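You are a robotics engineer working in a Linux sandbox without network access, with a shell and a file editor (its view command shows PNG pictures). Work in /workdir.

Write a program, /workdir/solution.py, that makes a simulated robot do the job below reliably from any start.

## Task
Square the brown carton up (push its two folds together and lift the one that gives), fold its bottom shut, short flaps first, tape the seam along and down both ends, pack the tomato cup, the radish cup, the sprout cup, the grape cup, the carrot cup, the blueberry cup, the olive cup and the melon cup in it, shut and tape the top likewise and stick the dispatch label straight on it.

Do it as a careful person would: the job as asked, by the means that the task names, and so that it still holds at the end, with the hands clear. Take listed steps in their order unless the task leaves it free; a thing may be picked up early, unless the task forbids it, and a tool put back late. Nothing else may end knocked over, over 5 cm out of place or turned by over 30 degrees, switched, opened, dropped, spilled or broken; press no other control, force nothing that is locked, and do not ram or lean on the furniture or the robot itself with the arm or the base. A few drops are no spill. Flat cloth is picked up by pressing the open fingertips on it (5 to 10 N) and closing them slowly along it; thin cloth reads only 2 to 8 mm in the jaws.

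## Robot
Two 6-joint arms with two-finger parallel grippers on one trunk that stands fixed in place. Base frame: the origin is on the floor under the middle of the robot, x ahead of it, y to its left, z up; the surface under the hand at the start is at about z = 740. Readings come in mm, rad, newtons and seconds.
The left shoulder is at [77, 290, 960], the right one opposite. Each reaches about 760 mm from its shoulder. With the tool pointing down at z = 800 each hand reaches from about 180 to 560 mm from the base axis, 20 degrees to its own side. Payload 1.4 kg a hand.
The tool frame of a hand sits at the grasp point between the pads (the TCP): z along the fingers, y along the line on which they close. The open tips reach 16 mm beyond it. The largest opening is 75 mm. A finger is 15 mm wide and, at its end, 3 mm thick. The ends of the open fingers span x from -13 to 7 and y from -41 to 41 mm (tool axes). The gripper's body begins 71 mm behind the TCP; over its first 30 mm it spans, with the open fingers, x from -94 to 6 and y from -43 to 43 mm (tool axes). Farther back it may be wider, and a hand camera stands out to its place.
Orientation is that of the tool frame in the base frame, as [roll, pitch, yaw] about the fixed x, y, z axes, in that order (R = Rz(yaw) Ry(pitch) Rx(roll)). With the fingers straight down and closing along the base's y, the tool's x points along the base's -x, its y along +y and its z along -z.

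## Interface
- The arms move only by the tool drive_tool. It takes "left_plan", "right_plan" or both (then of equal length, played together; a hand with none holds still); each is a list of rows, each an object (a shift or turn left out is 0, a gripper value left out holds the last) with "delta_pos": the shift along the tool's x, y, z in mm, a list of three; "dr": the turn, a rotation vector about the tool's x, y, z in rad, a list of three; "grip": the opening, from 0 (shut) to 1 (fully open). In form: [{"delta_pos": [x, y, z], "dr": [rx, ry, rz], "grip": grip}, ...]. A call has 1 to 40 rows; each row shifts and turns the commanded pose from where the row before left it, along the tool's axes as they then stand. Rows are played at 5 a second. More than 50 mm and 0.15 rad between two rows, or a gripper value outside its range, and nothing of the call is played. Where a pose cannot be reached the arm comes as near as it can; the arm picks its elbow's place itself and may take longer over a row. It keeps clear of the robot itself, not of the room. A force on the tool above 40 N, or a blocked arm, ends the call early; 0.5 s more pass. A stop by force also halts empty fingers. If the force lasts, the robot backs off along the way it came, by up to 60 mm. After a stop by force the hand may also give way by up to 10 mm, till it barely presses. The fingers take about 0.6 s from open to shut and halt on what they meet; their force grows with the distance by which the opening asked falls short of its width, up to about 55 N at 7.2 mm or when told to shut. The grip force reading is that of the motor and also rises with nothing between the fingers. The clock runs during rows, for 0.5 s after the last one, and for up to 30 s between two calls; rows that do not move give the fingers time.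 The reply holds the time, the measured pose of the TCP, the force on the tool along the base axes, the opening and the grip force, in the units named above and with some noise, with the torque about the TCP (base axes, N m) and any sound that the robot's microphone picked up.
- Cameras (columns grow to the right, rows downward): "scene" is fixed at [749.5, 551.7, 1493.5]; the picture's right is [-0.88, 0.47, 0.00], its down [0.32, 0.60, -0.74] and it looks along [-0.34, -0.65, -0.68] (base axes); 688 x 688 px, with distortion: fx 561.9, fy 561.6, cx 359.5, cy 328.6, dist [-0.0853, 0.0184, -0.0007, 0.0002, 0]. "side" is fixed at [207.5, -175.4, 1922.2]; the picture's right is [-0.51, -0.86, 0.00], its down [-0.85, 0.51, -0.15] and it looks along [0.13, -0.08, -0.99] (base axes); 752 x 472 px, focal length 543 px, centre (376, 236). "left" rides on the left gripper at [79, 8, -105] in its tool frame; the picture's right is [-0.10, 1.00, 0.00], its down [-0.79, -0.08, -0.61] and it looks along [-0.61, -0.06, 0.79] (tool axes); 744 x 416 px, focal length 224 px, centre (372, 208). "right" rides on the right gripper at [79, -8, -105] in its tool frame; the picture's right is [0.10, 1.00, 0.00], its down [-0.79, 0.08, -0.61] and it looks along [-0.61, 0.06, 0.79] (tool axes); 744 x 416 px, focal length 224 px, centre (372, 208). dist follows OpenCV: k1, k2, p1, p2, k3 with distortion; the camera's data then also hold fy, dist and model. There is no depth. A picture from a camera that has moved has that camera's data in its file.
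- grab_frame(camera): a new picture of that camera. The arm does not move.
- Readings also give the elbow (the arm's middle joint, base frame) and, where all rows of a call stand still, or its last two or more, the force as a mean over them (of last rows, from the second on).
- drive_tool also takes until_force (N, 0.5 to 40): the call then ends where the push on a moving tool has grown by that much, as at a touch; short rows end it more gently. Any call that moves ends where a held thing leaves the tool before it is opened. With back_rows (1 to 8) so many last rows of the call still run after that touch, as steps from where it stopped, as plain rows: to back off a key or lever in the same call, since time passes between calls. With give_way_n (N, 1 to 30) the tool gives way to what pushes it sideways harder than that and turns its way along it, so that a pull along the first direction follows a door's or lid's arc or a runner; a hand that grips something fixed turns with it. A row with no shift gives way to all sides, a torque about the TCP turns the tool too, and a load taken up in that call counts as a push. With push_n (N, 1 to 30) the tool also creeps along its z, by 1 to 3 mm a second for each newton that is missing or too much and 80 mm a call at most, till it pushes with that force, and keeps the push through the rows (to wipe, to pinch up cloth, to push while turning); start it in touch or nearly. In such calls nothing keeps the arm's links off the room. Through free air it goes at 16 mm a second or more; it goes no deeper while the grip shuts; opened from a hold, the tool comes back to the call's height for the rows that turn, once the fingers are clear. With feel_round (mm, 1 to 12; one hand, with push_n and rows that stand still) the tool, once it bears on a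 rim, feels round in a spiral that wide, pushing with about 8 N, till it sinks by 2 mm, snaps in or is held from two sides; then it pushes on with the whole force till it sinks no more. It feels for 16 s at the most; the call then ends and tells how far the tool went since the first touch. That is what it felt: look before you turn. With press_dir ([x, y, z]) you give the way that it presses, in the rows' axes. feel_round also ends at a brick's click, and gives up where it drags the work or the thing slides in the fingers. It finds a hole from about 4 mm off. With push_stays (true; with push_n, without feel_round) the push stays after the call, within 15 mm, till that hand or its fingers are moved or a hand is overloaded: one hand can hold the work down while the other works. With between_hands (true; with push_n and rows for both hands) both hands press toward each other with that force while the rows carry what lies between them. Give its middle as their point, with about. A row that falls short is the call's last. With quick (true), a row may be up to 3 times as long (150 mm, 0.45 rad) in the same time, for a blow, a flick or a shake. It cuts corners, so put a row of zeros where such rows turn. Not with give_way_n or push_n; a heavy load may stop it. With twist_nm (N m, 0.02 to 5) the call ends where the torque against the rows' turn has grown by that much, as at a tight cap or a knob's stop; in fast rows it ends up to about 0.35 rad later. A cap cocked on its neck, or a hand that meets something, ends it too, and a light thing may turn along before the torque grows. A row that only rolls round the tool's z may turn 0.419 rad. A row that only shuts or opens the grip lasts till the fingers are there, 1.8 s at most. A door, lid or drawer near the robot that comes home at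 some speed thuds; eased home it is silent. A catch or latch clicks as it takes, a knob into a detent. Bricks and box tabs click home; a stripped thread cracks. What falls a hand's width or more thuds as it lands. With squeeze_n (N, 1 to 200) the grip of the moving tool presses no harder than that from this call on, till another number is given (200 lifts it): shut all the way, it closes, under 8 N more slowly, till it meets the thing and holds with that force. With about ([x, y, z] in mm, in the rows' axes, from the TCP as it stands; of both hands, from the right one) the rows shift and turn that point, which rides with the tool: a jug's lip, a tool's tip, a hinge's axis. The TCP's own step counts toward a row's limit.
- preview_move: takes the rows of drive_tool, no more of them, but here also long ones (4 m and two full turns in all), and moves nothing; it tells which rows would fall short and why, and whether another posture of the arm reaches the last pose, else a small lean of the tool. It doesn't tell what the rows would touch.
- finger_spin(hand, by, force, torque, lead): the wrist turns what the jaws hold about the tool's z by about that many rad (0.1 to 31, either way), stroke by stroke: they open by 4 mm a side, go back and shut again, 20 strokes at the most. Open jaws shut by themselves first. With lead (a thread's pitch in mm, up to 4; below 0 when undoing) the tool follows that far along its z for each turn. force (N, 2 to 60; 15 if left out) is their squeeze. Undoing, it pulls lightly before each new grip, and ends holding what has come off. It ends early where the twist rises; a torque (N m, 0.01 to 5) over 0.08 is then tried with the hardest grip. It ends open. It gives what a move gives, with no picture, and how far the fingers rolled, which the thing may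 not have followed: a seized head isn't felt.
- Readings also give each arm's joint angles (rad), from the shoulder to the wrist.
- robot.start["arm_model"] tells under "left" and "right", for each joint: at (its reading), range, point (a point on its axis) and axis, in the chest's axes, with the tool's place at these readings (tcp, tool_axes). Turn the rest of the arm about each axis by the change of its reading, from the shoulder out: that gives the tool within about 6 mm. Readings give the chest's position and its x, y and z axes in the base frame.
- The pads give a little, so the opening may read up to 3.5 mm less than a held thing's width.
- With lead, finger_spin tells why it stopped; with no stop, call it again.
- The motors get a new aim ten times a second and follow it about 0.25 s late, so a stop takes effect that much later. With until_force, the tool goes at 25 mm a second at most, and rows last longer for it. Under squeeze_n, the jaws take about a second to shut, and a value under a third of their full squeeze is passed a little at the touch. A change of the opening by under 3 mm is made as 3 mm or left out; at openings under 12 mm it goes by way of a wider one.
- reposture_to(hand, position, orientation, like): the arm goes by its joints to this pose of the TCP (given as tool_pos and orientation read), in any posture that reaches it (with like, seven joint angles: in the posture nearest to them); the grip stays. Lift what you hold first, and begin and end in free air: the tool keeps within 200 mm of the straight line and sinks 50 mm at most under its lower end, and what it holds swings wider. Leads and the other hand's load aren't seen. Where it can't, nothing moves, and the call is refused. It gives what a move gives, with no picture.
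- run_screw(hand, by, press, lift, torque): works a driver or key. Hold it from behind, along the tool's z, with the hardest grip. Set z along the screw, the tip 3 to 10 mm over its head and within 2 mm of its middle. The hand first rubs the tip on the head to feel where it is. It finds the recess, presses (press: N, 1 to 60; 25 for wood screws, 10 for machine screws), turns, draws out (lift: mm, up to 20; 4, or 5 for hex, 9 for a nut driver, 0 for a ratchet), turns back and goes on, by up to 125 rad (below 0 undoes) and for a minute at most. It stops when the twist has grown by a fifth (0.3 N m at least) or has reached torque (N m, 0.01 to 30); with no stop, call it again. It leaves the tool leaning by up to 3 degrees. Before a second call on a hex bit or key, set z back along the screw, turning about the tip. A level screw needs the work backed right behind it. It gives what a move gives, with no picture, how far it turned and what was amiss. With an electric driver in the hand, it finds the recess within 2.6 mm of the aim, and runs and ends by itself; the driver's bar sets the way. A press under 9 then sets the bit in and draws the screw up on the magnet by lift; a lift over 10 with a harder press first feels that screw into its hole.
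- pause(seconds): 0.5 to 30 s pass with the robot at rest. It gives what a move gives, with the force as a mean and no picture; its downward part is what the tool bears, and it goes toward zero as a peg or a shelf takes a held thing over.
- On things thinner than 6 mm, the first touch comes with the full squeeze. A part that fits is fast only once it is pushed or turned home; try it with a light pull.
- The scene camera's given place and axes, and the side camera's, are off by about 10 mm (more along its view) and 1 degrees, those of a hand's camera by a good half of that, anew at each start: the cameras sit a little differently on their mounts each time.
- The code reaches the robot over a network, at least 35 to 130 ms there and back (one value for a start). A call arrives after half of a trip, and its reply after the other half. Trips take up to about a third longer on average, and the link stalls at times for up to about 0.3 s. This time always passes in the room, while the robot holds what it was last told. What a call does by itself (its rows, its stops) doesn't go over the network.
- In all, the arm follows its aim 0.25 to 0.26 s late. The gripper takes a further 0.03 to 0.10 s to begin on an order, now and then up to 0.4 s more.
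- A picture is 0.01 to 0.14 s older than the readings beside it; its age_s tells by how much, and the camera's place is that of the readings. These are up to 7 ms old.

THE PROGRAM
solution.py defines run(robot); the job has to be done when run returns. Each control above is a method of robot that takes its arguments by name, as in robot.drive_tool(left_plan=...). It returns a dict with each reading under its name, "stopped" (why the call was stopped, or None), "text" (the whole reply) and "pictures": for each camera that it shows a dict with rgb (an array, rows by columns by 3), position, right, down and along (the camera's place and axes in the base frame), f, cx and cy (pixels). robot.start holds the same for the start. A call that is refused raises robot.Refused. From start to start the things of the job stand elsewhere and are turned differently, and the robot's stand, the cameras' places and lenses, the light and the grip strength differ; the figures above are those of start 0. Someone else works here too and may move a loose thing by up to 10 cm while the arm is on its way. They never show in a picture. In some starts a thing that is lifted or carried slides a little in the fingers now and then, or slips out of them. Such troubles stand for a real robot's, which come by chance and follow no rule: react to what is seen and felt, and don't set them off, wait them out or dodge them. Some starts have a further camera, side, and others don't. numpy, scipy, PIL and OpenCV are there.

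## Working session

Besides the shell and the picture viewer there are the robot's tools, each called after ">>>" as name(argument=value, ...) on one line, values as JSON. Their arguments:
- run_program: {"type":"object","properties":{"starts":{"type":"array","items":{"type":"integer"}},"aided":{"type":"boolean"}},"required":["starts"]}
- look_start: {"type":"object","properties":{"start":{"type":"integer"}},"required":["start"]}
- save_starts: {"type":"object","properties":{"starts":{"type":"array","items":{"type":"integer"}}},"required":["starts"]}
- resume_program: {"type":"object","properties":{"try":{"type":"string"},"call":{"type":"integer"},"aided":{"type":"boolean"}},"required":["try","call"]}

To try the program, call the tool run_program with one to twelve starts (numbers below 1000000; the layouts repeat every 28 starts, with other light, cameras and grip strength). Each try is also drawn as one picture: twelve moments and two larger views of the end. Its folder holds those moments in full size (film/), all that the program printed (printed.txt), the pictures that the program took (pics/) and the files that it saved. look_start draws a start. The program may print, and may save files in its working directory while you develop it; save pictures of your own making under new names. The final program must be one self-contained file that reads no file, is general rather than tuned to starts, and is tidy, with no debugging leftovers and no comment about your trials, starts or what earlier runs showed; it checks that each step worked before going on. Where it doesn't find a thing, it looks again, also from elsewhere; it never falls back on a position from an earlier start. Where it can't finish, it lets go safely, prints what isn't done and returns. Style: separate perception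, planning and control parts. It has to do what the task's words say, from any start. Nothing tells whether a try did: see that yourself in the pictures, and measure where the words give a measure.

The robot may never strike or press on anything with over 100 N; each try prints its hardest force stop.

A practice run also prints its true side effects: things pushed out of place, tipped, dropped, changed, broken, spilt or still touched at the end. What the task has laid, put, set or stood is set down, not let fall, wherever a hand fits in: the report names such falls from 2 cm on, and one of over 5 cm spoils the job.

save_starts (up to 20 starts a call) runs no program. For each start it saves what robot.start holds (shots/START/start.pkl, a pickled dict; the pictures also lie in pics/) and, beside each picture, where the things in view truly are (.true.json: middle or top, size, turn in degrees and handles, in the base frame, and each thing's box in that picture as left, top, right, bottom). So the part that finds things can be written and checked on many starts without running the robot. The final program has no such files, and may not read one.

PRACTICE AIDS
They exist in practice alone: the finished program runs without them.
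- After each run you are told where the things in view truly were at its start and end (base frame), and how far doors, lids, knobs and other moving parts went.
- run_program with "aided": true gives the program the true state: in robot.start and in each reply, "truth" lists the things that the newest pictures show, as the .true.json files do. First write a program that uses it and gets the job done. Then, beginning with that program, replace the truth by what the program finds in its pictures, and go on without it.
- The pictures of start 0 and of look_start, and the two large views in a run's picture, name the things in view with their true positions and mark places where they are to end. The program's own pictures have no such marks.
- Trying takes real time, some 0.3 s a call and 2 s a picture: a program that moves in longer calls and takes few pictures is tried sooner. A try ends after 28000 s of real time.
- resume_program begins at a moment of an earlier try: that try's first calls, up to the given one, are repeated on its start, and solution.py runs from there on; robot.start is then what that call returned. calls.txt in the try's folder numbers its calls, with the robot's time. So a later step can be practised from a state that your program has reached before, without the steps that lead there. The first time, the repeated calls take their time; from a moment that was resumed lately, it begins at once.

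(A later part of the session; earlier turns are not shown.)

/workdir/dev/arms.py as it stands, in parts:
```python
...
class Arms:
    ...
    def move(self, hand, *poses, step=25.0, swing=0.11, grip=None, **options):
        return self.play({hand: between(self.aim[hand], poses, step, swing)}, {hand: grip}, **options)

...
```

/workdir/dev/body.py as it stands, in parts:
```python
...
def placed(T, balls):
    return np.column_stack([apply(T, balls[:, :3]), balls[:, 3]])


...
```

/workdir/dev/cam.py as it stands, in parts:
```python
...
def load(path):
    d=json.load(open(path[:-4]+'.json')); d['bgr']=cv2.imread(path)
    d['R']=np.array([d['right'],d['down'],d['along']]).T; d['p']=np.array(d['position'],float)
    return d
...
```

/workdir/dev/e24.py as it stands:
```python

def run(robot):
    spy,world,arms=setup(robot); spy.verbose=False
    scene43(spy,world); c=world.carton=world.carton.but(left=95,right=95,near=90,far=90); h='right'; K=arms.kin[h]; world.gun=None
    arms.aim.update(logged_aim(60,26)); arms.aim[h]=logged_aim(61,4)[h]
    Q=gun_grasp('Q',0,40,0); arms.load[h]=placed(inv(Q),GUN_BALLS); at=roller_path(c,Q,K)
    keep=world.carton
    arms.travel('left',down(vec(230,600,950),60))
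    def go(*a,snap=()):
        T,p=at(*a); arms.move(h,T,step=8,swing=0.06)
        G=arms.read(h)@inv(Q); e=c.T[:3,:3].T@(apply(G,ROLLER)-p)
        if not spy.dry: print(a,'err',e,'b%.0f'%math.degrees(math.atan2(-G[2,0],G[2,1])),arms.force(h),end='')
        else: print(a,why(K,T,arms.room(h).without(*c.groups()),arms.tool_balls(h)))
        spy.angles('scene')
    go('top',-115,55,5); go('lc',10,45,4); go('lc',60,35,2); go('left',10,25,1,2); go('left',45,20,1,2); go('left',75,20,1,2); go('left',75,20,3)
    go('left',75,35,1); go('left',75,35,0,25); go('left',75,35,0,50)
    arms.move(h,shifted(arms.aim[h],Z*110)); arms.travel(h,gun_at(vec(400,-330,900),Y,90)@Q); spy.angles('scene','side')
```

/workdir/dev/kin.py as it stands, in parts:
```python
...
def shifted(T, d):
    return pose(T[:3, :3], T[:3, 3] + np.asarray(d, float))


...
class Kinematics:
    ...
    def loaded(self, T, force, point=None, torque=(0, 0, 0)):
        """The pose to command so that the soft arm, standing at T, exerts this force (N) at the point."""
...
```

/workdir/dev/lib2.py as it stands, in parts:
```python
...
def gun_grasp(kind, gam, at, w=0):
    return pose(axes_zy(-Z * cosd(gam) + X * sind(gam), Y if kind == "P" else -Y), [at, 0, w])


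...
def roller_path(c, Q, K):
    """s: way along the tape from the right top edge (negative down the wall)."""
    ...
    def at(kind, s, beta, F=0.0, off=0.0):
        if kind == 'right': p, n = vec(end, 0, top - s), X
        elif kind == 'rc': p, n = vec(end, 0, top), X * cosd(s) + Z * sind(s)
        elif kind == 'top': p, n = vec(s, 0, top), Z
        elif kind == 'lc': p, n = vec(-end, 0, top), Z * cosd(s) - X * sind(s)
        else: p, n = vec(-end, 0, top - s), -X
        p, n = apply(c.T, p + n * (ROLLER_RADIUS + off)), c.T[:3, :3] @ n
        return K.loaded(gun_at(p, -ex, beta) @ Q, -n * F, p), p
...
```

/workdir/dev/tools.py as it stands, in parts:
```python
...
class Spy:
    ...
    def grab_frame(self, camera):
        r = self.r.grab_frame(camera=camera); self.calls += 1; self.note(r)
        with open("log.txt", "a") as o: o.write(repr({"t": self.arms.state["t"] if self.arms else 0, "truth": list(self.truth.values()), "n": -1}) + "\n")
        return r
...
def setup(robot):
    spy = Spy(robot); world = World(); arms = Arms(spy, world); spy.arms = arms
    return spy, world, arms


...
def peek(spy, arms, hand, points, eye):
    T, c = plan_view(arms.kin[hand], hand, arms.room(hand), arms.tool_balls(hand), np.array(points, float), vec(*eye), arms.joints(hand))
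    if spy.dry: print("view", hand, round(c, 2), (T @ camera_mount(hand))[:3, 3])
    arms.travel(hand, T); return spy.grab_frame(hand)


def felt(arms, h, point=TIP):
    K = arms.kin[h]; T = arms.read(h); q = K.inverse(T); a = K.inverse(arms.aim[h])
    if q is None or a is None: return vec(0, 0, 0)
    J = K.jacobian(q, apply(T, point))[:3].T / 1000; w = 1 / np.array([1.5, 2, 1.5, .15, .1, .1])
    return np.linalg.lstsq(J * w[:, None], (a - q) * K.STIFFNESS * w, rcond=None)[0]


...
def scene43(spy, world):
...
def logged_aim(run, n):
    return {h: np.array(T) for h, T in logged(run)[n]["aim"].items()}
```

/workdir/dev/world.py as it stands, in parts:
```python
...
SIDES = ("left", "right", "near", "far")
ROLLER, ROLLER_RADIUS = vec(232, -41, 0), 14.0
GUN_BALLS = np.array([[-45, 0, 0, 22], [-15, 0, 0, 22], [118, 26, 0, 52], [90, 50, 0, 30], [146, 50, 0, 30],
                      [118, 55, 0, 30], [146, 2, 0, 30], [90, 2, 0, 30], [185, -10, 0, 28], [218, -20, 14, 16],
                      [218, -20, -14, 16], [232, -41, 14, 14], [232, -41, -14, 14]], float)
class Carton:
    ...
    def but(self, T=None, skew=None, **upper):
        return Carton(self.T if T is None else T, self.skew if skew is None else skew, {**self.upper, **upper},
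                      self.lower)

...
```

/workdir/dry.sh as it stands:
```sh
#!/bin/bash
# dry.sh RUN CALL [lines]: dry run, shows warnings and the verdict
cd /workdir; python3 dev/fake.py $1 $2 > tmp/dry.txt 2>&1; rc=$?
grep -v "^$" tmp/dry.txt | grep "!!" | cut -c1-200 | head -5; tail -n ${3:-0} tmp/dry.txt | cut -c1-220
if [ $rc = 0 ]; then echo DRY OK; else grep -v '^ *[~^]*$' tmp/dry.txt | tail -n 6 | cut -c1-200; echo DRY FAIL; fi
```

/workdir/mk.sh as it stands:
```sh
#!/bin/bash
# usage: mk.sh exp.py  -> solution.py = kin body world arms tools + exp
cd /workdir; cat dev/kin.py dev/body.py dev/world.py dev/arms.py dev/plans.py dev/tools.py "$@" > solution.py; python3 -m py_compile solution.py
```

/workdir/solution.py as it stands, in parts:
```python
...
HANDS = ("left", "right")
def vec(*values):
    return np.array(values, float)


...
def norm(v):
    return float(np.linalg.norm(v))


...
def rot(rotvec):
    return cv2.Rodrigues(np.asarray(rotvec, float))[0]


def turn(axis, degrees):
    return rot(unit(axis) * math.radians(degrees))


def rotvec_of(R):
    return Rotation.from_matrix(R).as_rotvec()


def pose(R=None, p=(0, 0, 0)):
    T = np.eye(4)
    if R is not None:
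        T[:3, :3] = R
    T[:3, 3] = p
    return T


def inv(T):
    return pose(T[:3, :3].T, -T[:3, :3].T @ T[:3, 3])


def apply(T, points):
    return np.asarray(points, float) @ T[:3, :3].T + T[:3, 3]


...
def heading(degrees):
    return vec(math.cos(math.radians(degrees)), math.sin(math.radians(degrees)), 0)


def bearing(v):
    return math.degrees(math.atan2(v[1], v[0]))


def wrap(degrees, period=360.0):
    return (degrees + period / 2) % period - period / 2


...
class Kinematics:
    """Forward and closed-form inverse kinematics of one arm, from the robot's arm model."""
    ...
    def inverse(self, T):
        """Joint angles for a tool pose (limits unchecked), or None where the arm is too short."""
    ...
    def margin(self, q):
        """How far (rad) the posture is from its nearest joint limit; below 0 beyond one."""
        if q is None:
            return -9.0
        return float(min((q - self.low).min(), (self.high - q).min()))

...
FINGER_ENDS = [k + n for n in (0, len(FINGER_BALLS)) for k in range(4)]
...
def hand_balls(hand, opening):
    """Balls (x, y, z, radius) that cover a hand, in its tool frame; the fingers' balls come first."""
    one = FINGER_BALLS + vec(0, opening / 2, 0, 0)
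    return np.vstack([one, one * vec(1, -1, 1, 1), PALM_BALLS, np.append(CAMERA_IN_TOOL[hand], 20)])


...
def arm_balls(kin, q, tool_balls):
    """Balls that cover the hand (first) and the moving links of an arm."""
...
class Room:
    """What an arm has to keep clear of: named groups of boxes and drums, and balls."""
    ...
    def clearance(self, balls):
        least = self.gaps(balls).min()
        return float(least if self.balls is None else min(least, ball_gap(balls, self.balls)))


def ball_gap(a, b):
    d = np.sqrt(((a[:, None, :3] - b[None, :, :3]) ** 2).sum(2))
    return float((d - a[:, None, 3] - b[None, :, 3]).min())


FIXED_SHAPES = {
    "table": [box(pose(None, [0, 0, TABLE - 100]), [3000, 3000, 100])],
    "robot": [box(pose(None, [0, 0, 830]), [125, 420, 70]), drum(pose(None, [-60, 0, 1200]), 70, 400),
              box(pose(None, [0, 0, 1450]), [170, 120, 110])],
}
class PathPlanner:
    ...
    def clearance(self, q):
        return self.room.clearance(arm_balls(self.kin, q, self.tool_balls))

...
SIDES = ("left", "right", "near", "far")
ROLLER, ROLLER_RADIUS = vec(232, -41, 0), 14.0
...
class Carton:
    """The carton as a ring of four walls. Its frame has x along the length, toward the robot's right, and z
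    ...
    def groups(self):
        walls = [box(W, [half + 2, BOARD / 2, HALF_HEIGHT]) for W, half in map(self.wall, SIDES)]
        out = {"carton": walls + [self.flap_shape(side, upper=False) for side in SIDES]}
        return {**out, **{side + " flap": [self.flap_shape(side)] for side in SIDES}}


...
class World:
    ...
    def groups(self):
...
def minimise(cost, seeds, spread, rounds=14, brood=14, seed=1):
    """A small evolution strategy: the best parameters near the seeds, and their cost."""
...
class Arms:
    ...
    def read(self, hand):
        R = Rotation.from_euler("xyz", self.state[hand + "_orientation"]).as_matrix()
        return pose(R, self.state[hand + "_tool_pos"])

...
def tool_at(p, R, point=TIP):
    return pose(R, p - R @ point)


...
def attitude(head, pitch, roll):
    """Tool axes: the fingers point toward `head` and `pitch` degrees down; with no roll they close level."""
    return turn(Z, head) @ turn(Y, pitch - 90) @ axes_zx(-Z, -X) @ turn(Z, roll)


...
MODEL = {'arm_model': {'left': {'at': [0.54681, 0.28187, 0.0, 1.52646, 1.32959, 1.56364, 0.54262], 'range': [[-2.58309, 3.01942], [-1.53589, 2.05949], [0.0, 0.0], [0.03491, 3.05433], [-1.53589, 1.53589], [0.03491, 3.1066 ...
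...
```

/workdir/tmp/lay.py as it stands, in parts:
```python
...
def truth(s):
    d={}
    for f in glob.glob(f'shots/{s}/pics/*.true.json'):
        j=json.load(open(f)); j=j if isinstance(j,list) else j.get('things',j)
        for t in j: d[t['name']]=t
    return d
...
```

>>> resume_program(try="061_start11", call=210, aided=true)

```text
start 11: the program crashed; ended at 299 s after 25 calls; force stops 1, the hardest at 40 N; side effects: cup gun is still touched; picture: runs/062_start11/film.png
truly, at the start (base frame, mm): brown carton middle [435.0, 65.0, 742.0], turned -90.0 degrees; tomato cup middle [408.0, 251.0, 770.0], turned 72.0 degrees; brown carton inside top [393.0, 65.0, 828.0], turned -90.0 degrees; radish cup middle [323.0, -532.0, 770.0], turned 174.0 degrees; sprout cup middle [404.0, 373.0, 770.0], turned 97.0 degrees; grape cup middle [504.0, 273.0, 770.0], turned 157.0 degrees; carrot cup middle [660.0, 352.0, 770.0], turned 110.0 degrees; blueberry cup middle [569.0, 384.0, 770.0], turned 164.0 degrees; olive cup middle [620.0, 210.0, 770.0], turned -94.0 degrees; melon cup middle [778.0, 278.0, 770.0], turned -145.0 degrees; dispatch label middle [510.0, -475.0, 815.0], turned -90.0 degrees; brown carton back bottom flap middle [344.0, -105.0, 752.0], turned to 0.0 degrees (shut 90.0, open 0.0); brown carton front bottom flap middle [344.0, 65.0, 742.0], turned to 0.0 degrees (shut 90.0, open 0.0); brown carton left bottom flap middle [348.0, 105.0, 749.0], turned to 0.0 degrees (shut 90.0, open 0.0); brown carton back wall middle [435.0, -105.0, 752.0], turned to 178.0 degrees (shut 90.0, open 0.0); brown carton left wall middle [435.0, 105.0, 749.0], turned to 2.0 degrees (shut 90.0, open 0.0)
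truly, at the end (base frame, mm): brown carton middle [313.0, -103.0, 874.0], turned -87.0 degrees; tomato cup middle [346.0, 475.0, 770.0], turned 82.0 degrees; brown carton inside top [399.0, -98.0, 916.0], turned -87.0 degrees; radish cup middle [323.0, -532.0, 770.0], turned 174.0 degrees; sprout cup middle [414.0, 380.0, 770.0], turned 100.0 degrees; grape cup middle [475.0, 489.0, 770.0], turned 155.0 degrees; carrot cup middle [660.0, 352.0, 770.0], turned 110.0 degrees; blueberry cup middle [569.0, 384.0, 770.0], turned 164.0 degrees; olive cup middle [620.0, 210.0, 770.0], turned -94.0 degrees; melon cup middle [778.0, 278.0, 770.0], turned -145.0 degrees; dispatch label middle [510.0, -475.0, 815.0], turned -90.0 degrees; red tape gun middle [477.0, 140.0, 1131.0], turned -86.0 degrees; brown carton left bottom flap middle [394.0, -15.0, 912.0], turned to 97.8 degrees (shut 90.0, open 0.0); brown carton left wall middle [392.0, 27.0, 874.0], turned to 89.1 degrees (shut 90.0, open 0.0); brown carton back bottom flap middle [443.0, -98.0, 922.0], turned to 90.6 degrees (shut 90.0, open 0.0); brown carton front bottom flap middle [356.0, -101.0, 922.0], turned to 90.3 degrees (shut 90.0, open 0.0)
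truly, parts that move: brown carton back bottom flap turns from 90 (shut) to 0 (open) degrees: 0 at the start, 0 to 90.7 on the way, 90.6 at the end; brown carton front bottom flap turns from 90 (shut) to 0 (open) degrees: 0 at the start, 0 to 90.7 on the way, 90.3 at the end; brown carton left bottom flap turns from 90 (shut) to 0 (open) degrees: 0 at the start, 0 to 99.9 on the way, 97.8 at the end; brown carton back wall turns from 90 (shut) to 0 (open) degrees: 178 at the start, 178 to 178 on the way, 178 at the end; brown carton left wall turns from 90 (shut) to 0 (open) degrees: 2 at the start, 2 to 89.2 on the way, 89.1 at the end; brown carton left top flap turns from 90 (shut) to 0 (open) degrees: 0.5 at the start, 0.5 to 0.5 on the way, 0.5 at the end
068          R[ 383  114 1114] e[-2  2  3] a4 F[ 0 -2 -1] o21.8 heard: snap
('top', -115, 55, 5) err [-3.4  7.3 -4.8] b55 [ 0.2 -1.7 -1.4]       lbf=97 lw=89 fbf=90 bbf=90 ([312.0, -85.0, 874.0], -86.0, 90)
('lc', 10, 45, 4) err [-2.9  7.9 -6.9] b46 [-2.  -9.1 -5.2]       lbf=97 lw=89 fbf=90 bbf=90 ([312.0, -85.0, 874.0], -86.0, 90)
('lc', 60, 35, 2) err [8.1 6.5 1.9] b34 [ 1.2 -1.3 -1.2]       lw=89 lbf=97 fbf=90 bbf=90 ([312.0, -85.0, 874.0], -86.0, 90)
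('left', 10, 25, 1, 2) err [7.  7.6 4.8] b24 [-1.5 -5.1 -4.2]       lw=89 lbf=97 ltf=0 fbf=90 ([312.0, -86.0, 874.0], -86.0, 90)
 11 286.7 go:1068          R[384 225 982] e[ 6 -3  0] a4 F[ -3 -10  -2] o21.8 heard: rip
('left', 45, 20, 1, 2) err [ 6.7 10.3 -0.2] b20 [ -3.1 -10.5  -1.9]       lw=89 lbf=97 ltf=0 bbf=90 ([313.0, -92.0, 874.0], -86.0, 90)
('left', 75, 20, 1, 2) err [ 7.5 11.   1.2] b20 [-1.2 -3.1 -0.3]       lw=89 lbf=97 ltf=0 bbf=90 ([313.0, -92.0, 874.0], -86.0, 90)
('left', 75, 20, 3) err [15.6  8.2  3.1] b17 [ 3.1 14.6 -8.2]       lw=89 lbf=97 ltf=0 bbf=90 ([313.0, -100.0, 874.0], -86.0, 90)
('left', 75, 35, 1) err [10.4 10.9  1.6] b33 [ 3.9 10.9 -7.7]       lw=89 lbf=97 ltf=0 bbf=90 ([313.0, -103.0, 874.0], -87.0, 90)
('left', 75, 35, 0, 25) err [ 1.5 14.9  1.6] b35 [ -2.4 -11.5  -2.9]       lw=89 lbf=97 ltf=0 bbf=90 ([313.0, -103.0, 874.0], -87.0, 90)
('left', 75, 35, 0, 50) err [-0.3 15.4 -1.5] b36 [ -2.2 -14.3  -2.6]       lw=89 lbf=97 ltf=0 bbf=90 ([313.0, -103.0, 874.0], -87.0, 90)
 24 297.6 run>:1075        R[ 424  234 1085] e[ 24 605  -7] a55 F[-1 -3 -6] o21.8 stopped in row 3 (right hand): the force on the tool passed its limit 
 25 299.2 run>:1075        R[ 478  198 1123] e[ 78 570  31] a51 F[-3 -4 -7] o21.8 right hand out of reach, approached as far as the arm can: row 3 (row 3: joint 3 at its end (1 is at the shoulder); short by 38.0 
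Traceback (most recent call last):
  File "solution.py", line 1075, in run
    arms.move(h,shifted(arms.aim[h],Z*110)); arms.travel(h,gun_at(vec(400,-330,900),Y,90)@Q); spy.angles('scene','side')
                                             ~~~~~~~~~~~^^^^^^^^^^^^^^^^^^^^^^^^^^^^^^^^^^^^
  File "solution.py", line 620, in travel
    raise Trouble("no clear way for the %s arm" % hand)
<run_path>.Trouble: no clear way for the right arm
```

```bash
cd /workdir && python3 mont.py last scene 4 1.2 1: 290,160,550,440
```

```text
runs/062_start11 10 (1008, 1248, 3)
```

View /workdir/tmp/m.png

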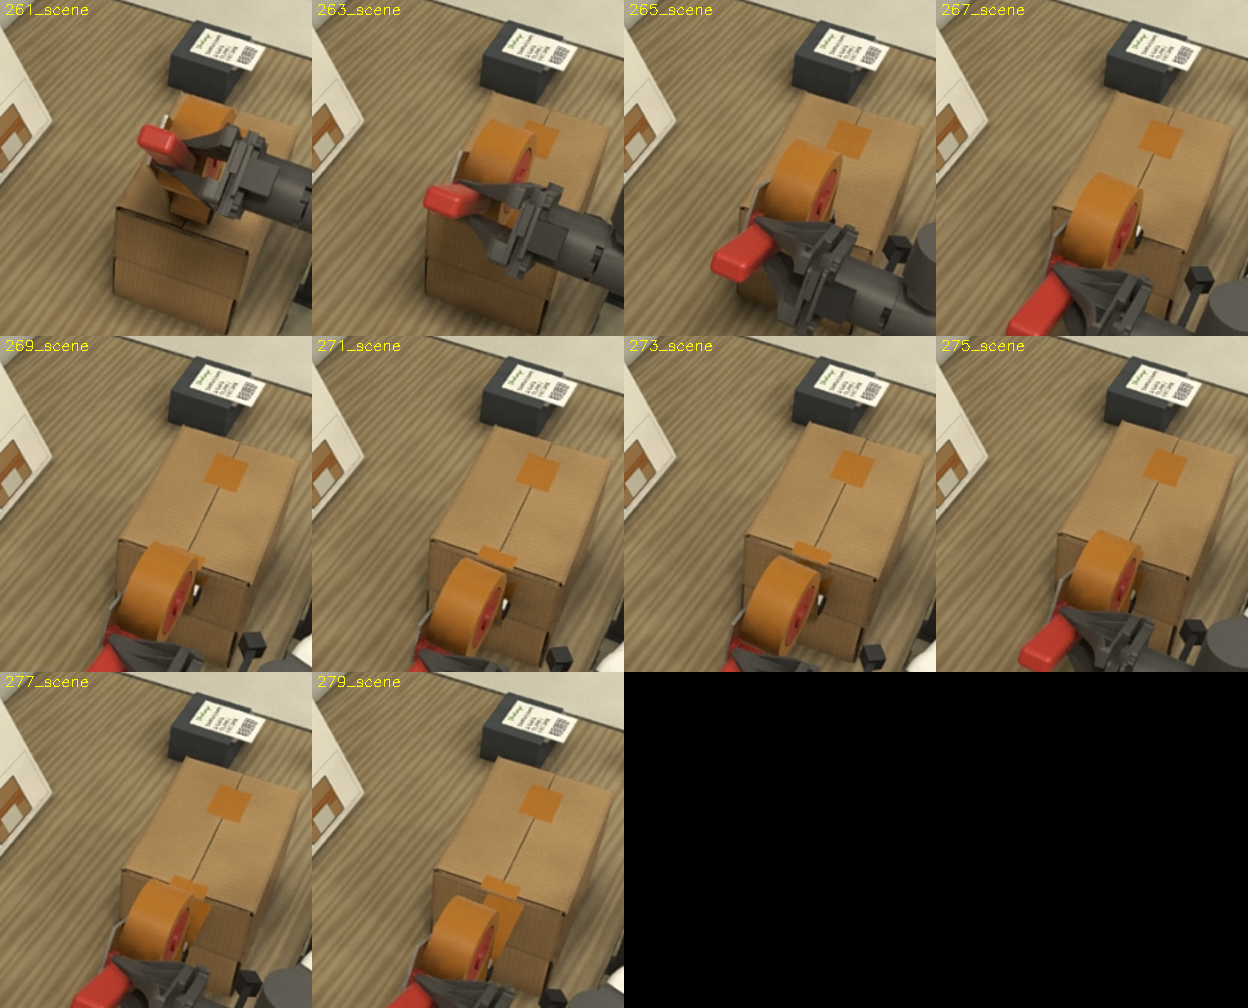

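```bash
cd /workdir && grep -n "heard" runs/06[012]_start11/printed.txt | cut -c1-150; cat >> dev/lib2.py <<'EOF'
def gun_true(t, guess):
    from scipy.optimize import least_squares
    def G(p): return pose(rot(p[3:]) @ guess[:3, :3], guess[:3, 3] + p[:3])
    def res(p):
        g = G(p); u = g[:3, 0]
        return np.r_[g[:3, 3] - t['handles'][0], apply(g, [93.2, 17.5, 0]) - t['centre'], wrap(bearing(u) - t['yaw']) * min(1, norm(u[:2]) * 3 + 0.2),
                     math.degrees(math.acos(g[2, 2])) - t['tilt'], p[3:] * 3]
    return G(least_squares(res, np.zeros(6), x_scale=[1, 1, 1, .01, .01, .01]).x)


EOF
cat > tmp/t2.py <<'EOF'
exec(open('solution.py').read().split('def run(robot)')[0])
import glob
K=Kinematics(MODEL,'right'); Q=gun_grasp('Q',0,40,0)
for r in (60,61,62):
    L=[eval(l) for l in open(glob.glob('runs/%03d_*'%r)[0]+'/log.txt')]; s=None
    for d in L:
        if d['n']>0: s=d; continue
        if s is None or 'right_tool_pos' not in s['s']: continue
        g=[t for t in d['truth'] if t['name']=='red tape gun']; c=[t for t in d['truth'] if t['name']=='brown carton']
        if not g or not c: continue
        T=pose(Rotation.from_euler('xyz',s['s']['right_orientation']).as_matrix(),s['s']['right_tool_pos']); G0=T@inv(Q); G=gun_true(g[0],G0)
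        c=c[0]; C=pose(turn(Z,c['yaw']),vec(*c['centre'])+heading(c['yaw']+90)*87)
        E=inv(T)@G@Q
        print(r,s['n'],'roller',apply(inv(C),apply(G,ROLLER)),'read',apply(inv(C),apply(G0,ROLLER)),'tool err',E[:3,3],np.degrees(rotvec_of(E[:3,:3])),'M',s['s']['right_moment'])
        s=None
EOF
./mk.sh dev/lib2.py dev/e24.py; python3 tmp/t2.py
```

```text
runs/061_start11/printed.txt:1:  2 266.4 go:1066          R[ 389  -41 1129] e[-4  1 10] a5 F[1 0 1] o21.8 heard: rip
runs/061_start11/printed.txt:4:  7 271.3 go:1066          R[ 383   32 1175] e[-6  5  2] a4 F[ 3  4 -1] o21.8 heard: snap
runs/062_start11/printed.txt:1:  3 278.2 go:1068          R[ 383  114 1114] e[-2  2  3] a4 F[ 0 -2 -1] o21.8 heard: snap
runs/062_start11/printed.txt:6: 11 286.7 go:1068          R[384 225 982] e[ 6 -3  0] a4 F[ -3 -10  -2] o21.8 heard: rip
60 2 roller [157.3 -10.3 -12.4] read [156.   -0.6  -3.7] tool err [ 9.5 -4.   7.6] [2.9 5.8 0.3] M [0.04, -0.18, 0.01]
60 4 roller [138.9 -13.3 -12.7] read [135.4  -4.4  -4.6] tool err [ 8.1 -4.7  7.3] [ 2.4  5.3 -0.1] M [-0.02, -0.05, 0.04]
60 6 roller [134.6 -18.1 -10. ] read [128.8  -6.5  -2.5] tool err [ 7.3 -6.9  7. ] [-0.5  5.5  0.1] M [-0.35, -0.06, 0.15]
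60 9 roller [134.  -18.6  17.8] read [128.5  -9.5  26.1] tool err [ 7.9 -7.2  6.9] [ 2.8  5.4 -0. ] M [-0.36, -0.15, 0.04]
60 11 roller [135.1 -19.9  40.9] read [128.2 -11.   49.7] tool err [ 7.8 -7.   6.5] [ 3.3  5.3 -0.5] M [-0.43, -0.16, 0.05]
60 14 roller [133.1 -38.7  31.1] read [127.3 -27.5  37.8] tool err [ 7.4 -5.3  6.5] [ 2.3  5.6 -0.4] M [-0.18, -0.19, 0.09]
60 16 roller [149.5 -58.   16.9] read [144.2 -44.   21.2] tool err [ 6.9 -1.8  6. ] [ 1.6  6.1 -1.1] M [0.19, -0.16, 0.04]
60 18 roller [132.3 -52.5  20.4] read [123.7 -41.3  22.7] tool err [ 5.  -0.3  6.3] [ 1.9  5.4 -2.3] M [0.01, 0.08, 0.08]
60 21 roller [133.9 -54.4  31.9] read [120.7 -41.6  30.2] tool err [ 4.5 -0.5  6.1] [ 1.1  5.6 -3.6] M [-0.57, -0.1, 0.37]
60 23 roller [ 91.3 -27.5  59.4] read [ 95.9 -24.9  55.3] tool err [-5.8  3.7  6.3] [ 1.3  3.1 -0.6] M [-0.95, 0.24, -0.07]
60 26 roller [ 70.5 -13.2  60.7] read [56.3 -4.6 58.9] tool err [2.4 0.4 6.3] [ 1.1  4.5 -4.3] M [-0.58, 0.14, -0.09]
61 2 roller [  3.6 -11.5  60.9] read [-10.1  -2.5  61. ] tool err [2.9 0.6 6. ] [ 0.   4.5 -4. ] M [-0.05, 0.0, 0.08]
61 4 roller [-53.2  -8.9  60. ] read [-65.7  -0.8  59.6] tool err [2.6 1.7 5.8] [ 0.5  4.3 -4. ] M [0.04, 0.04, 0.08]
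61 7 roller [-66.8  -4.8 105.7] read [-78.9   2.7 107.3] tool err [3.7 2.2 5.6] [ 1.1  4.1 -3.9] M [0.15, 0.04, 0.04]
62 3 roller [-107.7   -1.5   60.6] read [-117.3    7.3   59.2] tool err [1.9 4.8 5.4] [ 0.8  4.3 -4.1] M [0.23, 0.04, 0.03]
62 5 roller [-125.4   -0.5   60.4] read [-133.1    7.9   56.9] tool err [0.4 6.8 5.4] [ 0.7  4.2 -4.5] M [0.38, 0.0, 0.12]
62 7 roller [-129.    -3.8   62.6] read [-131.8    6.5   58.9] tool err [-1.8  8.7  5.2] [-0.5  4.4 -4.2] M [0.29, 0.01, 0.06]
62 9 roller [-137.6   -2.8   48.3] read [-137.8    7.7   44.8] tool err [-3.5 11.6  4.4] [-0.6  4.2 -4.6] M [0.26, -0.02, -0.04]
62 11 roller [-146.4   -1.2    8.7] read [-144.2    9.7    4.8] tool err [-5.7 11.6  2.5] [-0.8  3.7 -4.5] M [0.28, -0.02, 0.06]
62 13 roller [-145.4   -0.7  -20.3] read [-143.4   10.5  -23.8] tool err [-5.2 11.6  2.9] [-0.7  4.  -4.4] M [0.28, 0.0, 0.01]
62 15 roller [-144.5   -1.6  -19.3] read [-141.3    8.2  -21.9] tool err [-6.  13.2  2.9] [-0.5  3.7 -4.6] M [0.35, 0.04, 0.04]
62 17 roller [-149.    -2.8  -21.1] read [-151.2    8.6  -23.4] tool err [-1.8 11.   3.7] [-0.5  4.4 -4.3] M [0.26, -0.06, 0.08]
62 19 roller [-181.1    3.8  -21.3] read [-185.    12.   -23.4] tool err [-0.3  9.2  5.6] [ 0.2  4.1 -4. ] M [0.35, -0.04, 0.09]
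62 21 roller [-206.2    1.9  -23.8] read [-211.9   12.   -26.5] tool err [0.5 8.7 4.9] [ 0.5  4.5 -4.3] M [0.39, -0.05, 0.1]
```

```bash
cd /workdir && sed -i 's/ROLLER, ROLLER_RADIUS = vec(232, -41, 0), 14.0/ROLLER, ROLLER_RADIUS = vec(231, -32, 0), 14.5/' dev/world.py
cat >> dev/lib2.py <<'EOF'
class Taper:
    def __init__(self,spy,world,arms,c):
        self.spy,self.arms,self.c=spy,arms,c; self.Q=gun_grasp('Q',0,40,0); self.K=arms.kin['right']; self.off=vec(0,0,0)
        arms.load['right']=placed(inv(self.Q),GUN_BALLS)
    def go(self,kind,s,beta,F=0.0,off=0.0,snap=(),step=8):
        spy,arms,c=self.spy,self.arms,self.c
        T0,p=roller_path(c,self.Q,self.K)(kind,s,beta,0,off); T1,p1=roller_path(c,self.Q,self.K)(kind,s,beta,0,off+1)
        arms.move('right',self.K.loaded(shifted(T0,-self.off),(p-p1)*F,p),step=step,swing=0.06)
        G0=arms.read('right')@inv(self.Q); spy.truth.pop('red tape gun',None)
        spy.truth={k:v for k,v in spy.truth.items() if 'carton' not in k}
        for cam in ('scene',)+tuple(snap): spy.grab_frame(cam)
        if spy.dry: return
        t=spy.truth.get('red tape gun'); k=spy.truth.get('brown carton')
        if t and k:
            G=gun_true(t,G0); self.off=apply(G,ROLLER)-apply(G0,ROLLER)
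            self.c=c=c.but(pose(turn(Z,k['yaw']),vec(*k['centre'])+heading(k['yaw']+90)*87))
            print((kind,s,beta,F),'true',apply(inv(c.T),apply(G,ROLLER)),'b%.0f'%math.degrees(math.atan2(-G[2,0],G[2,1])),'felt',felt(arms,'right',apply(inv(self.Q),ROLLER)),k['centre'][:2],[v['now'] for n,v in spy.truth.items() if 'bottom' in n and ('back' in n or 'front' in n)])


EOF
cat > dev/e25.py <<'EOF'

def run(robot):
    spy,world,arms=setup(robot); spy.verbose=False
    scene43(spy,world); c=world.carton=world.carton.but(left=95,right=95,near=90,far=90); world.gun=None
    arms.aim.update(logged_aim(59,43))
    arms.move('left',shifted(arms.aim['left'],-Z*10),step=5)
    go=Taper(spy,world,arms,c).go
    go('right',70,100,0,12); go('right',70,100,0,4); go('right',70,100,3); go('right',70,100,7); go('right',50,100,7)
    go('right',50,115,7); go('right',30,115,7);  go('right',30,130,7); go('right',5,130,7,snap=['side'])
    go('rc',30,115,5); go('rc',75,100,2,4); go('top',120,90,0,2); go('top',115,85,9); go('top',80,80,9); go('top',40,75,9,snap=['side'])
    arms.move('left',shifted(arms.read('left'),Z*15),shifted(arms.read('left'),Z*50+Y*150),step=12)
    peek(spy,arms,'left',apply(c.T,[[129,0,50],[0,0,50]]),apply(c.T,[-20,150,170]))
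    go('top',10,75,7,snap=['left']); go('top',-20,75,5,snap=['left'])
EOF
./mk.sh dev/lib2.py dev/e25.py && ./dry.sh 59 176 2
```

```text
view left 0.99 [ 420.2   91.1 1024.4]
DRY OK
```

>>> resume_program(try="059_start11", call=176, aided=true)

```text
start 11: the program ran to its end; ended at 284 s after 43 calls; force stops 0; side effects: cup gun is still touched; picture: runs/063_start11/film.png
truly, at the start (base frame, mm): brown carton middle [435.0, 65.0, 742.0], turned -90.0 degrees; tomato cup middle [408.0, 251.0, 770.0], turned 72.0 degrees; brown carton inside top [393.0, 65.0, 828.0], turned -90.0 degrees; radish cup middle [323.0, -532.0, 770.0], turned 174.0 degrees; sprout cup middle [404.0, 373.0, 770.0], turned 97.0 degrees; grape cup middle [504.0, 273.0, 770.0], turned 157.0 degrees; carrot cup middle [660.0, 352.0, 770.0], turned 110.0 degrees; blueberry cup middle [569.0, 384.0, 770.0], turned 164.0 degrees; olive cup middle [620.0, 210.0, 770.0], turned -94.0 degrees; melon cup middle [778.0, 278.0, 770.0], turned -145.0 degrees; dispatch label middle [510.0, -475.0, 815.0], turned -90.0 degrees; brown carton back bottom flap middle [344.0, -105.0, 752.0], turned to 0.0 degrees (shut 90.0, open 0.0); brown carton front bottom flap middle [344.0, 65.0, 742.0], turned to 0.0 degrees (shut 90.0, open 0.0); brown carton left bottom flap middle [348.0, 105.0, 749.0], turned to 0.0 degrees (shut 90.0, open 0.0); brown carton back wall middle [435.0, -105.0, 752.0], turned to 178.0 degrees (shut 90.0, open 0.0); brown carton left wall middle [435.0, 105.0, 749.0], turned to 2.0 degrees (shut 90.0, open 0.0)
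truly, at the end (base frame, mm): brown carton middle [317.0, 89.0, 874.0], turned -90.0 degrees; tomato cup middle [346.0, 475.0, 770.0], turned 82.0 degrees; brown carton inside top [404.0, 88.0, 916.0], turned -90.0 degrees; radish cup middle [323.0, -532.0, 770.0], turned 174.0 degrees; sprout cup middle [414.0, 380.0, 770.0], turned 100.0 degrees; grape cup middle [475.0, 489.0, 770.0], turned 155.0 degrees; carrot cup middle [660.0, 352.0, 770.0], turned 110.0 degrees; blueberry cup middle [569.0, 384.0, 770.0], turned 164.0 degrees; olive cup middle [620.0, 210.0, 770.0], turned -94.0 degrees; melon cup middle [778.0, 278.0, 770.0], turned -145.0 degrees; dispatch label middle [510.0, -475.0, 815.0], turned -90.0 degrees; red tape gun middle [389.0, -26.0, 1081.0], turned -116.0 degrees; brown carton back bottom flap middle [447.0, 81.0, 922.0], turned to 90.3 degrees (shut 90.0, open 0.0); brown carton right wall middle [403.0, -42.0, 874.0], turned to 87.7 degrees (shut 90.0, open 0.0); brown carton front bottom flap middle [360.0, 88.0, 922.0], turned to 90.3 degrees (shut 90.0, open 0.0); brown carton back wall middle [491.0, 81.0, 874.0], turned to 92.3 degrees (shut 90.0, open 0.0)
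truly, parts that move: brown carton back bottom flap turns from 90 (shut) to 0 (open) degrees: 0 at the start, 0 to 90.8 on the way, 90.3 at the end; brown carton front bottom flap turns from 90 (shut) to 0 (open) degrees: 0 at the start, 0 to 90.9 on the way, 90.3 at the end; brown carton left bottom flap turns from 90 (shut) to 0 (open) degrees: 0 at the start, 0 to 102 on the way, 98.2 at the end; brown carton back wall turns from 90 (shut) to 0 (open) degrees: 178 at the start, 90.4 to 178 on the way, 92.3 at the end; brown carton left wall turns from 90 (shut) to 0 (open) degrees: 2 at the start, 2 to 89.6 on the way, 87.7 at the end; brown carton right wall turns from 90 (shut) to 0 (open) degrees: 87.7 at the start, 87.7 to 87.7 on the way, 87.7 at the end
('right', 70, 100, 0) true [159.5 -13.5 -29.1] b99 felt [ 6.3  2.6 -5.1] [318.0, -87.0] [90.8, 90.9]
('right', 70, 100, 0) true [150.6   0.4 -18.6] b98 felt [ 8.4  3.7 -7.7] [318.0, -87.0] [90.8, 90.9]
('right', 70, 100, 3) true [143.3  -1.5 -18.6] b99 felt [ 8.7  6.6 -8. ] [318.0, -87.0] [90.8, 90.9]
('right', 70, 100, 7) true [141.5  -6.3 -17.7] b100 felt [ 10.7  11.6 -10. ] [318.0, -87.0] [90.8, 90.9]
('right', 50, 100, 7) true [141.6  -5.6  -3.7] b99 felt [ 12.3  12.2 -11. ] [318.0, -87.0] [90.8, 90.9]
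('right', 50, 115, 7) true [143.6   2.7  -4.4] b114 felt [ 5.2 10.6 -2.5] [318.0, -87.0] [90.8, 90.9]
 15 252.8 go:1076          R[ 424 -324 1062] e[  4 -20   6] a10 F[ 1 -3 -8] o21.8 heard: rip
('right', 30, 115, 7) true [144.   -3.4  17.4] b114 felt [ 4.5 10.6 -3. ] [318.0, -87.0] [90.8, 90.9]
('right', 30, 130, 7) true [143.7   5.9  23.6] b130 felt [ 1.3  8.6 -0.2] [318.0, -87.0] [90.8, 90.9]
 19 256.4 go:1076          R[ 422 -363 1056] e[  6 -21  12] a10 F[ 3 -6 -7] o21.8 heard: rip
('right', 5, 130, 7) true [144.2  -2.4  47.6] b130 felt [ 2.7 10.2 -2. ] [318.0, -87.0] [90.8, 90.9]
 22 258.7 go:1076          R[ 416 -316 1101] e[-1 -5 19] a4 F[ 0 -2 -4] o21.8 heard: rip
('rc', 30, 115, 5) true [123.  -14.3  63.6] b118 felt [ 4.5  5.8 -6.2] [318.0, -87.0] [90.8, 90.9]
('rc', 75, 100, 2) true [137.  -19.7  59.6] b98 felt [ 4.5  2.8 -4.2] [318.0, -87.0] [90.8, 90.9]
('top', 120, 90, 0) true [126.3  -8.5  65.6] b87 felt [ 11.1   3.6 -10.4] [318.0, -87.0] [90.8, 90.9]
 28 265.0 go:1076          R[ 416 -208 1104] e[-5 -2  4] a3 F[-4 -5 -8] o21.8 heard: snap
('top', 115, 85, 9) true [141.7 -40.5  31.7] b76 felt [ 2.5  2.1 -4.7] [318.0, -87.0] [90.8, 90.9]
('top', 80, 80, 9) true [141.2 -43.6  33.2] b63 felt [-3.2  6.2 -0.2] [318.0, -87.0] [90.8, 90.9]
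('top', 40, 75, 9) true [134.1 -35.2  57.2] b50 felt [-4.1  9.5 -9.7] [318.0, -87.0] [90.8, 90.9]
('top', 10, 75, 7) true [143.6  -2.   42.6] b66 felt [-11.9   3.4   0.6] [316.0, 38.0] [90.4, 90.4]
 41 283.5 go:1076          R[ 400   19 1123] e[-11 -72  -2] a19 F[ -4 -32 -10] o21.8 right hand out of reach, approached as far as the arm can: row 18 (row 18: the arm would meet the other arm; short by 4.0 mm and 0
('top', -20, 75, 5) true [134.6 -28.7  62.5] b61 felt [0. 0. 0.] [317.0, 89.0] [90.3, 90.3]
```

```bash
cd /workdir && python3 mont.py 63 scene 5 1.15 8:18 340,90,560,290; cp tmp/m.png tmp/m1.png; python3 mont.py 63 left 2 0.8 :; python3 - <<'EOF'
import cv2,numpy as np
a=cv2.imread('/workdir/tmp/m1.png'); b=cv2.imread('/workdir/tmp/m.png'); W=max(a.shape[1],b.shape[1])
p=lambda i: np.pad(i,((0,0),(0,W-i.shape[1]),(0,0)))
cv2.imwrite('/workdir/tmp/m.png',np.vstack([p(a),p(b)]))
EOF
```

```text
runs/063_start11 10 (460, 1265, 3)
runs/063_start11 4 (666, 1190, 3)
```

View /workdir/tmp/m.png

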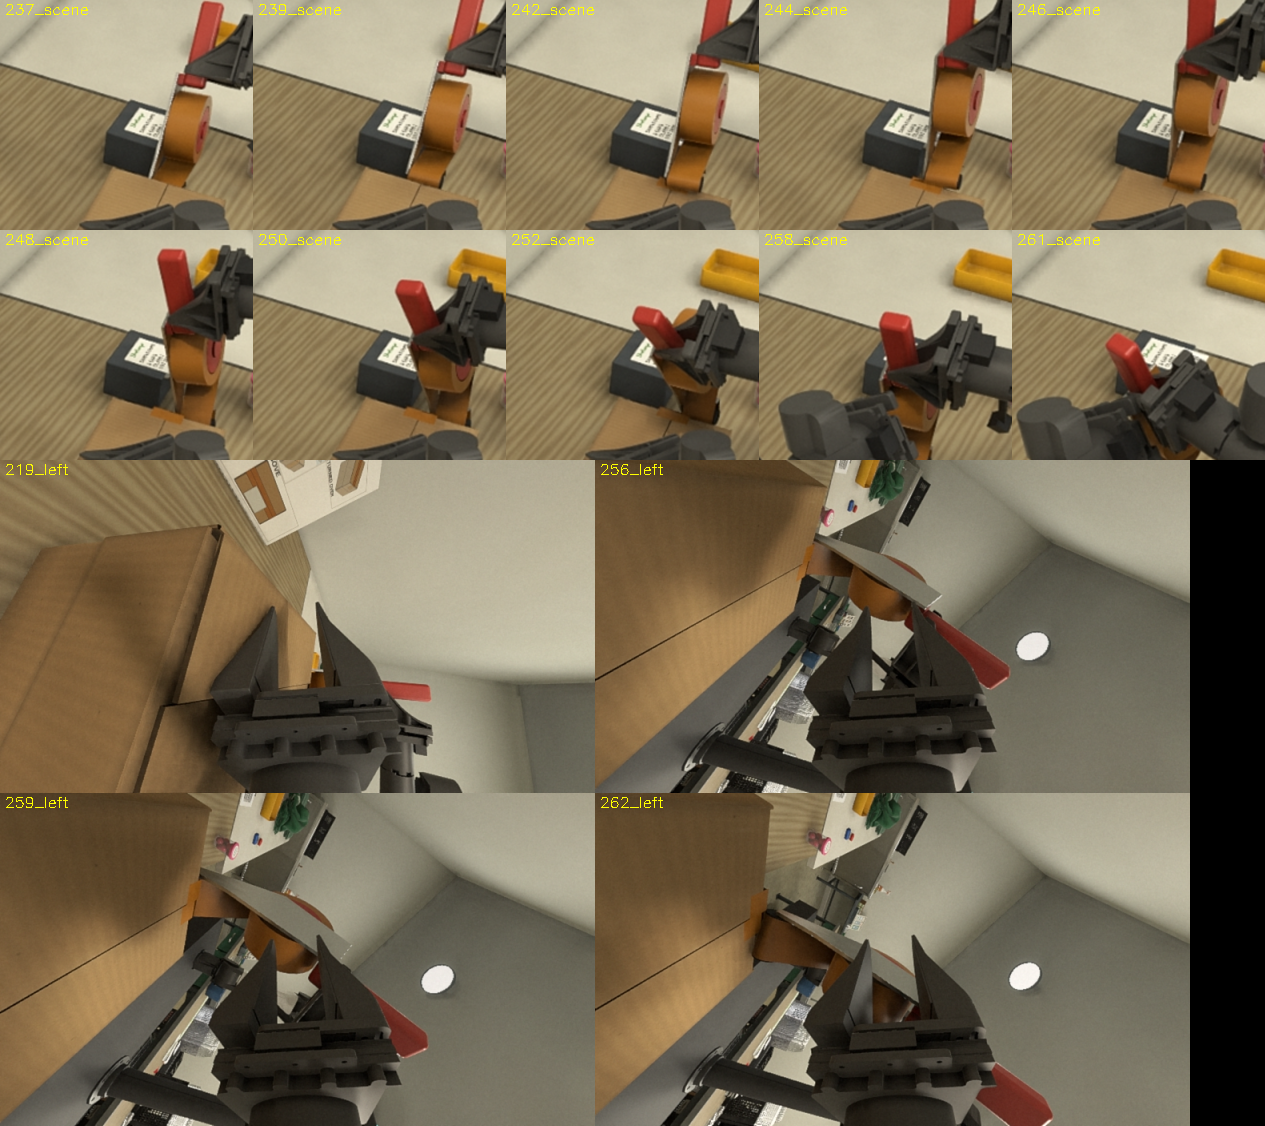

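```bash
cd /workdir && ls runs/062_start11/film | tail -4; python3 - <<'EOF'
import cv2,glob,numpy as np
fs=sorted(glob.glob('/workdir/runs/062_start11/film/*'))
im=cv2.imread(fs[-1]); print(im.shape)
f=cv2.imread('/workdir/runs/062_start11/film.png'); print(f.shape)
a=cv2.imread(sorted(glob.glob('/workdir/runs/062_start11/pics/*scene.png'))[-1])[250:400,340:500]
b=cv2.imread(sorted(glob.glob('/workdir/runs/062_start11/pics/*scene.png'))[-2])[250:400,340:500]
H=f.shape[0]; c=f[int(H*0.55):]
c=cv2.resize(c,None,fx=1200/c.shape[1],fy=1200/c.shape[1])
top=np.hstack([cv2.resize(i,None,fx=3,fy=3,interpolation=cv2.INTER_CUBIC) for i in (b,a)]); top=np.pad(top,((0,0),(0,1200-top.shape[1]),(0,0)))
cv2.imwrite('/workdir/tmp/m.png',np.vstack([top,c[:, :1200]]))
EOF
```

```text
08_292s.png
09_293s.png
10_295s.png
11_299s.png
(400, 640, 3)
(1000, 1280, 3)
```

View /workdir/tmp/m.png

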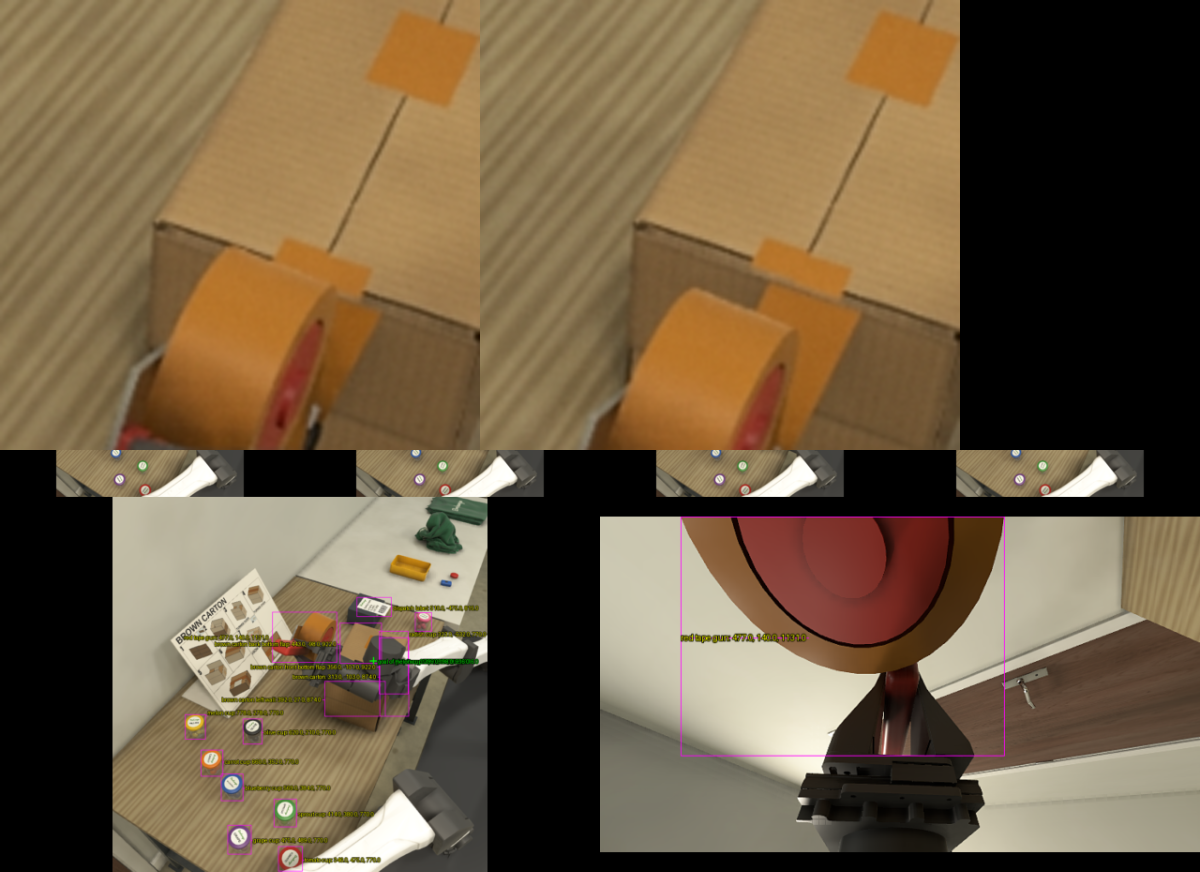

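```bash
cd /workdir && ./mk.sh dev/lib2.py dev/e25.py && cat > tmp/t3.py <<'EOF'
exec(open('solution.py').read().split('def run(robot)')[0])
kin={h:Kinematics(MODEL,h) for h in HANDS}; Q=gun_grasp('Q',0,40,0)
gb=np.vstack([hand_balls('right',22),placed(inv(Q),GUN_BALLS)]); lb=hand_balls('left',0)
for z in (874,788):
 for cx,cy,yaw in ((400,-80,-90),(400,-80,-75),(400,-130,-75),(400,-130,-60),(440,-130,-70),(360,-80,-90),(400,-30,-70)):
  c=Carton(pose(turn(Z,yaw),[cx,cy,z]),90).but(left=90,right=90,near=90,far=90)
  if z<800: c.lower={s:90 for s in SIDES}
  room=Room({**FIXED_SHAPES,**c.groups()}); at=roller_path(c,Q,kin['right']); out=''
  for b in (10,25):
    R=[];m=9
    for s in (0,60):
        T=at('left',s,b)[0]; q=kin['right'].inverse(T); m=min(m,kin['right'].margin(q))
        if q is not None: R.append(arm_balls(kin['right'],q,gb))
    if len(R)<2: out+=' | b%d unreachable'%b; continue
    R=np.vstack(R); cl=Room(FIXED_SHAPES).clearance(R)
    def P(p): return tool_at(apply(c.T,[p[3],p[4],50]),attitude(*p[:3]))
    def cost(p,show=False):
        T=P(p); q=kin['left'].inverse(T)
        if q is None: return 9+norm(T[:3,3]-kin['left'].base)/100
        B=arm_balls(kin['left'],q,lb); v=(kin['left'].margin(q),ball_gap(B,R),room.clearance(np.delete(B,FINGER_ENDS,0)))
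        if show: return v
        return max(1-v[0]/0.35,1-v[1]/60,1-v[2]/12)+max(0,abs(p[3])-105)/10+max(0,abs(p[4])-70)/10
    p,v=minimise(cost,[(h,pi,r,x,40) for h in (-90,-45,0) for pi in (60,85) for r in (-60,0,60) for x in (-90,0)],(15,8,20,20,15),rounds=20)
    out+=' | b%d m%.2f cl%.0f L%s %s'%(b,m,cl,p.round().astype(int),np.round(cost(p,True),1))
  print(z,cx,cy,yaw,out)
EOF
python3 tmp/t3.py
```

```text
874 400 -80 -90  | b10 unreachable | b25 m0.26 cl62 L[-15  56   6 -68 -22] [ 0.9 46.4 27.9]
874 400 -80 -75  | b10 m0.38 cl-5 L[-67  47  91 -71 -35] [ 0.2 16.  16.8] | b25 m0.40 cl51 L[-64  46  94 -44 -23] [ 0.2 17.4 15.8]
874 400 -130 -75  | b10 m0.40 cl-5 L[-38  38 -20 -72 -39] [ 1.  30.7 16.9] | b25 m0.42 cl51 L[-20  43  -1 -79 -26] [ 1.1 26.  21.9]
874 400 -130 -60  | b10 m0.27 cl-7 L[-83  40   4 -84  69] [ 0.9 38.8 19.8] | b25 m0.40 cl28 L[-92  35 -10 -87  70] [ 0.7 37.5 17.4]
874 440 -130 -70  | b10 m0.46 cl-2 L[-34  37 -24 -58 -48] [ 1.1 40.4 15.5] | b25 m0.55 cl53 L[-52  62 -92 -83  69] [ 0.8 18.6 25.4]
874 360 -80 -90  | b10 m0.12 cl22 L[-25  46  23 -70  -3] [ 1.1 41.1 21.5] | b25 m0.20 cl64 L[-69  53  91 -38   5] [ 0.2 28.6 20.6]
874 400 -30 -70  | b10 m0.42 cl-6 L[-63  49 101 -88 -47] [ 0.1  7.4 17.7] | b25 m0.44 cl38 L[-63  47  85 -62 -30] [ 0.3  6.1 17. ]
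788 400 -80 -90  | b10 unreachable | b25 m0.26 cl15 L[-29  57 -66   2   3] [ 0.6 48.4 24.1]
788 400 -80 -75  | b10 m0.38 cl-35 L[-20  50 -27 -56 -28] [ 1.  48.5 23.2] | b25 m0.40 cl-28 L[-39  43 -14 -65 -44] [ 0.7 22.  20.1]
788 400 -130 -75  | b10 m0.36 cl-36 L[-28  50 -12 -51 -17] [ 1.2 45.8 24.5] | b25 m0.38 cl-29 L[-71  49  75 -35 -29] [ 0.5 26.4 18.6]
788 400 -130 -60  | b10 m0.06 cl-92 L[-30  54 -74   7  49] [ 0.5 67.1 22. ] | b25 m0.12 cl-36 L[-48  61 -92 -41  69] [ 0.6 47.  25.3]
788 440 -130 -70  | b10 m0.28 cl-25 L[-33  47   3 -41 -22] [ 1.3 49.8 23.8] | b25 m0.32 cl-17 L[ -70   54 -116  -48   69] [ 0.6 33.2 18.3]
788 360 -80 -90  | b10 unreachable | b25 m0.20 cl10 L[-31  47 -30 -34  16] [ 1.  30.  21.2]
788 400 -30 -70  | b10 m0.42 cl-57 L[-59  53  90 -35 -42] [ 0.4 47.3 20.3] | b25 m0.44 cl-36 L[-66  54  95 -68 -34] [ 0.1  9.3 20.9]
```

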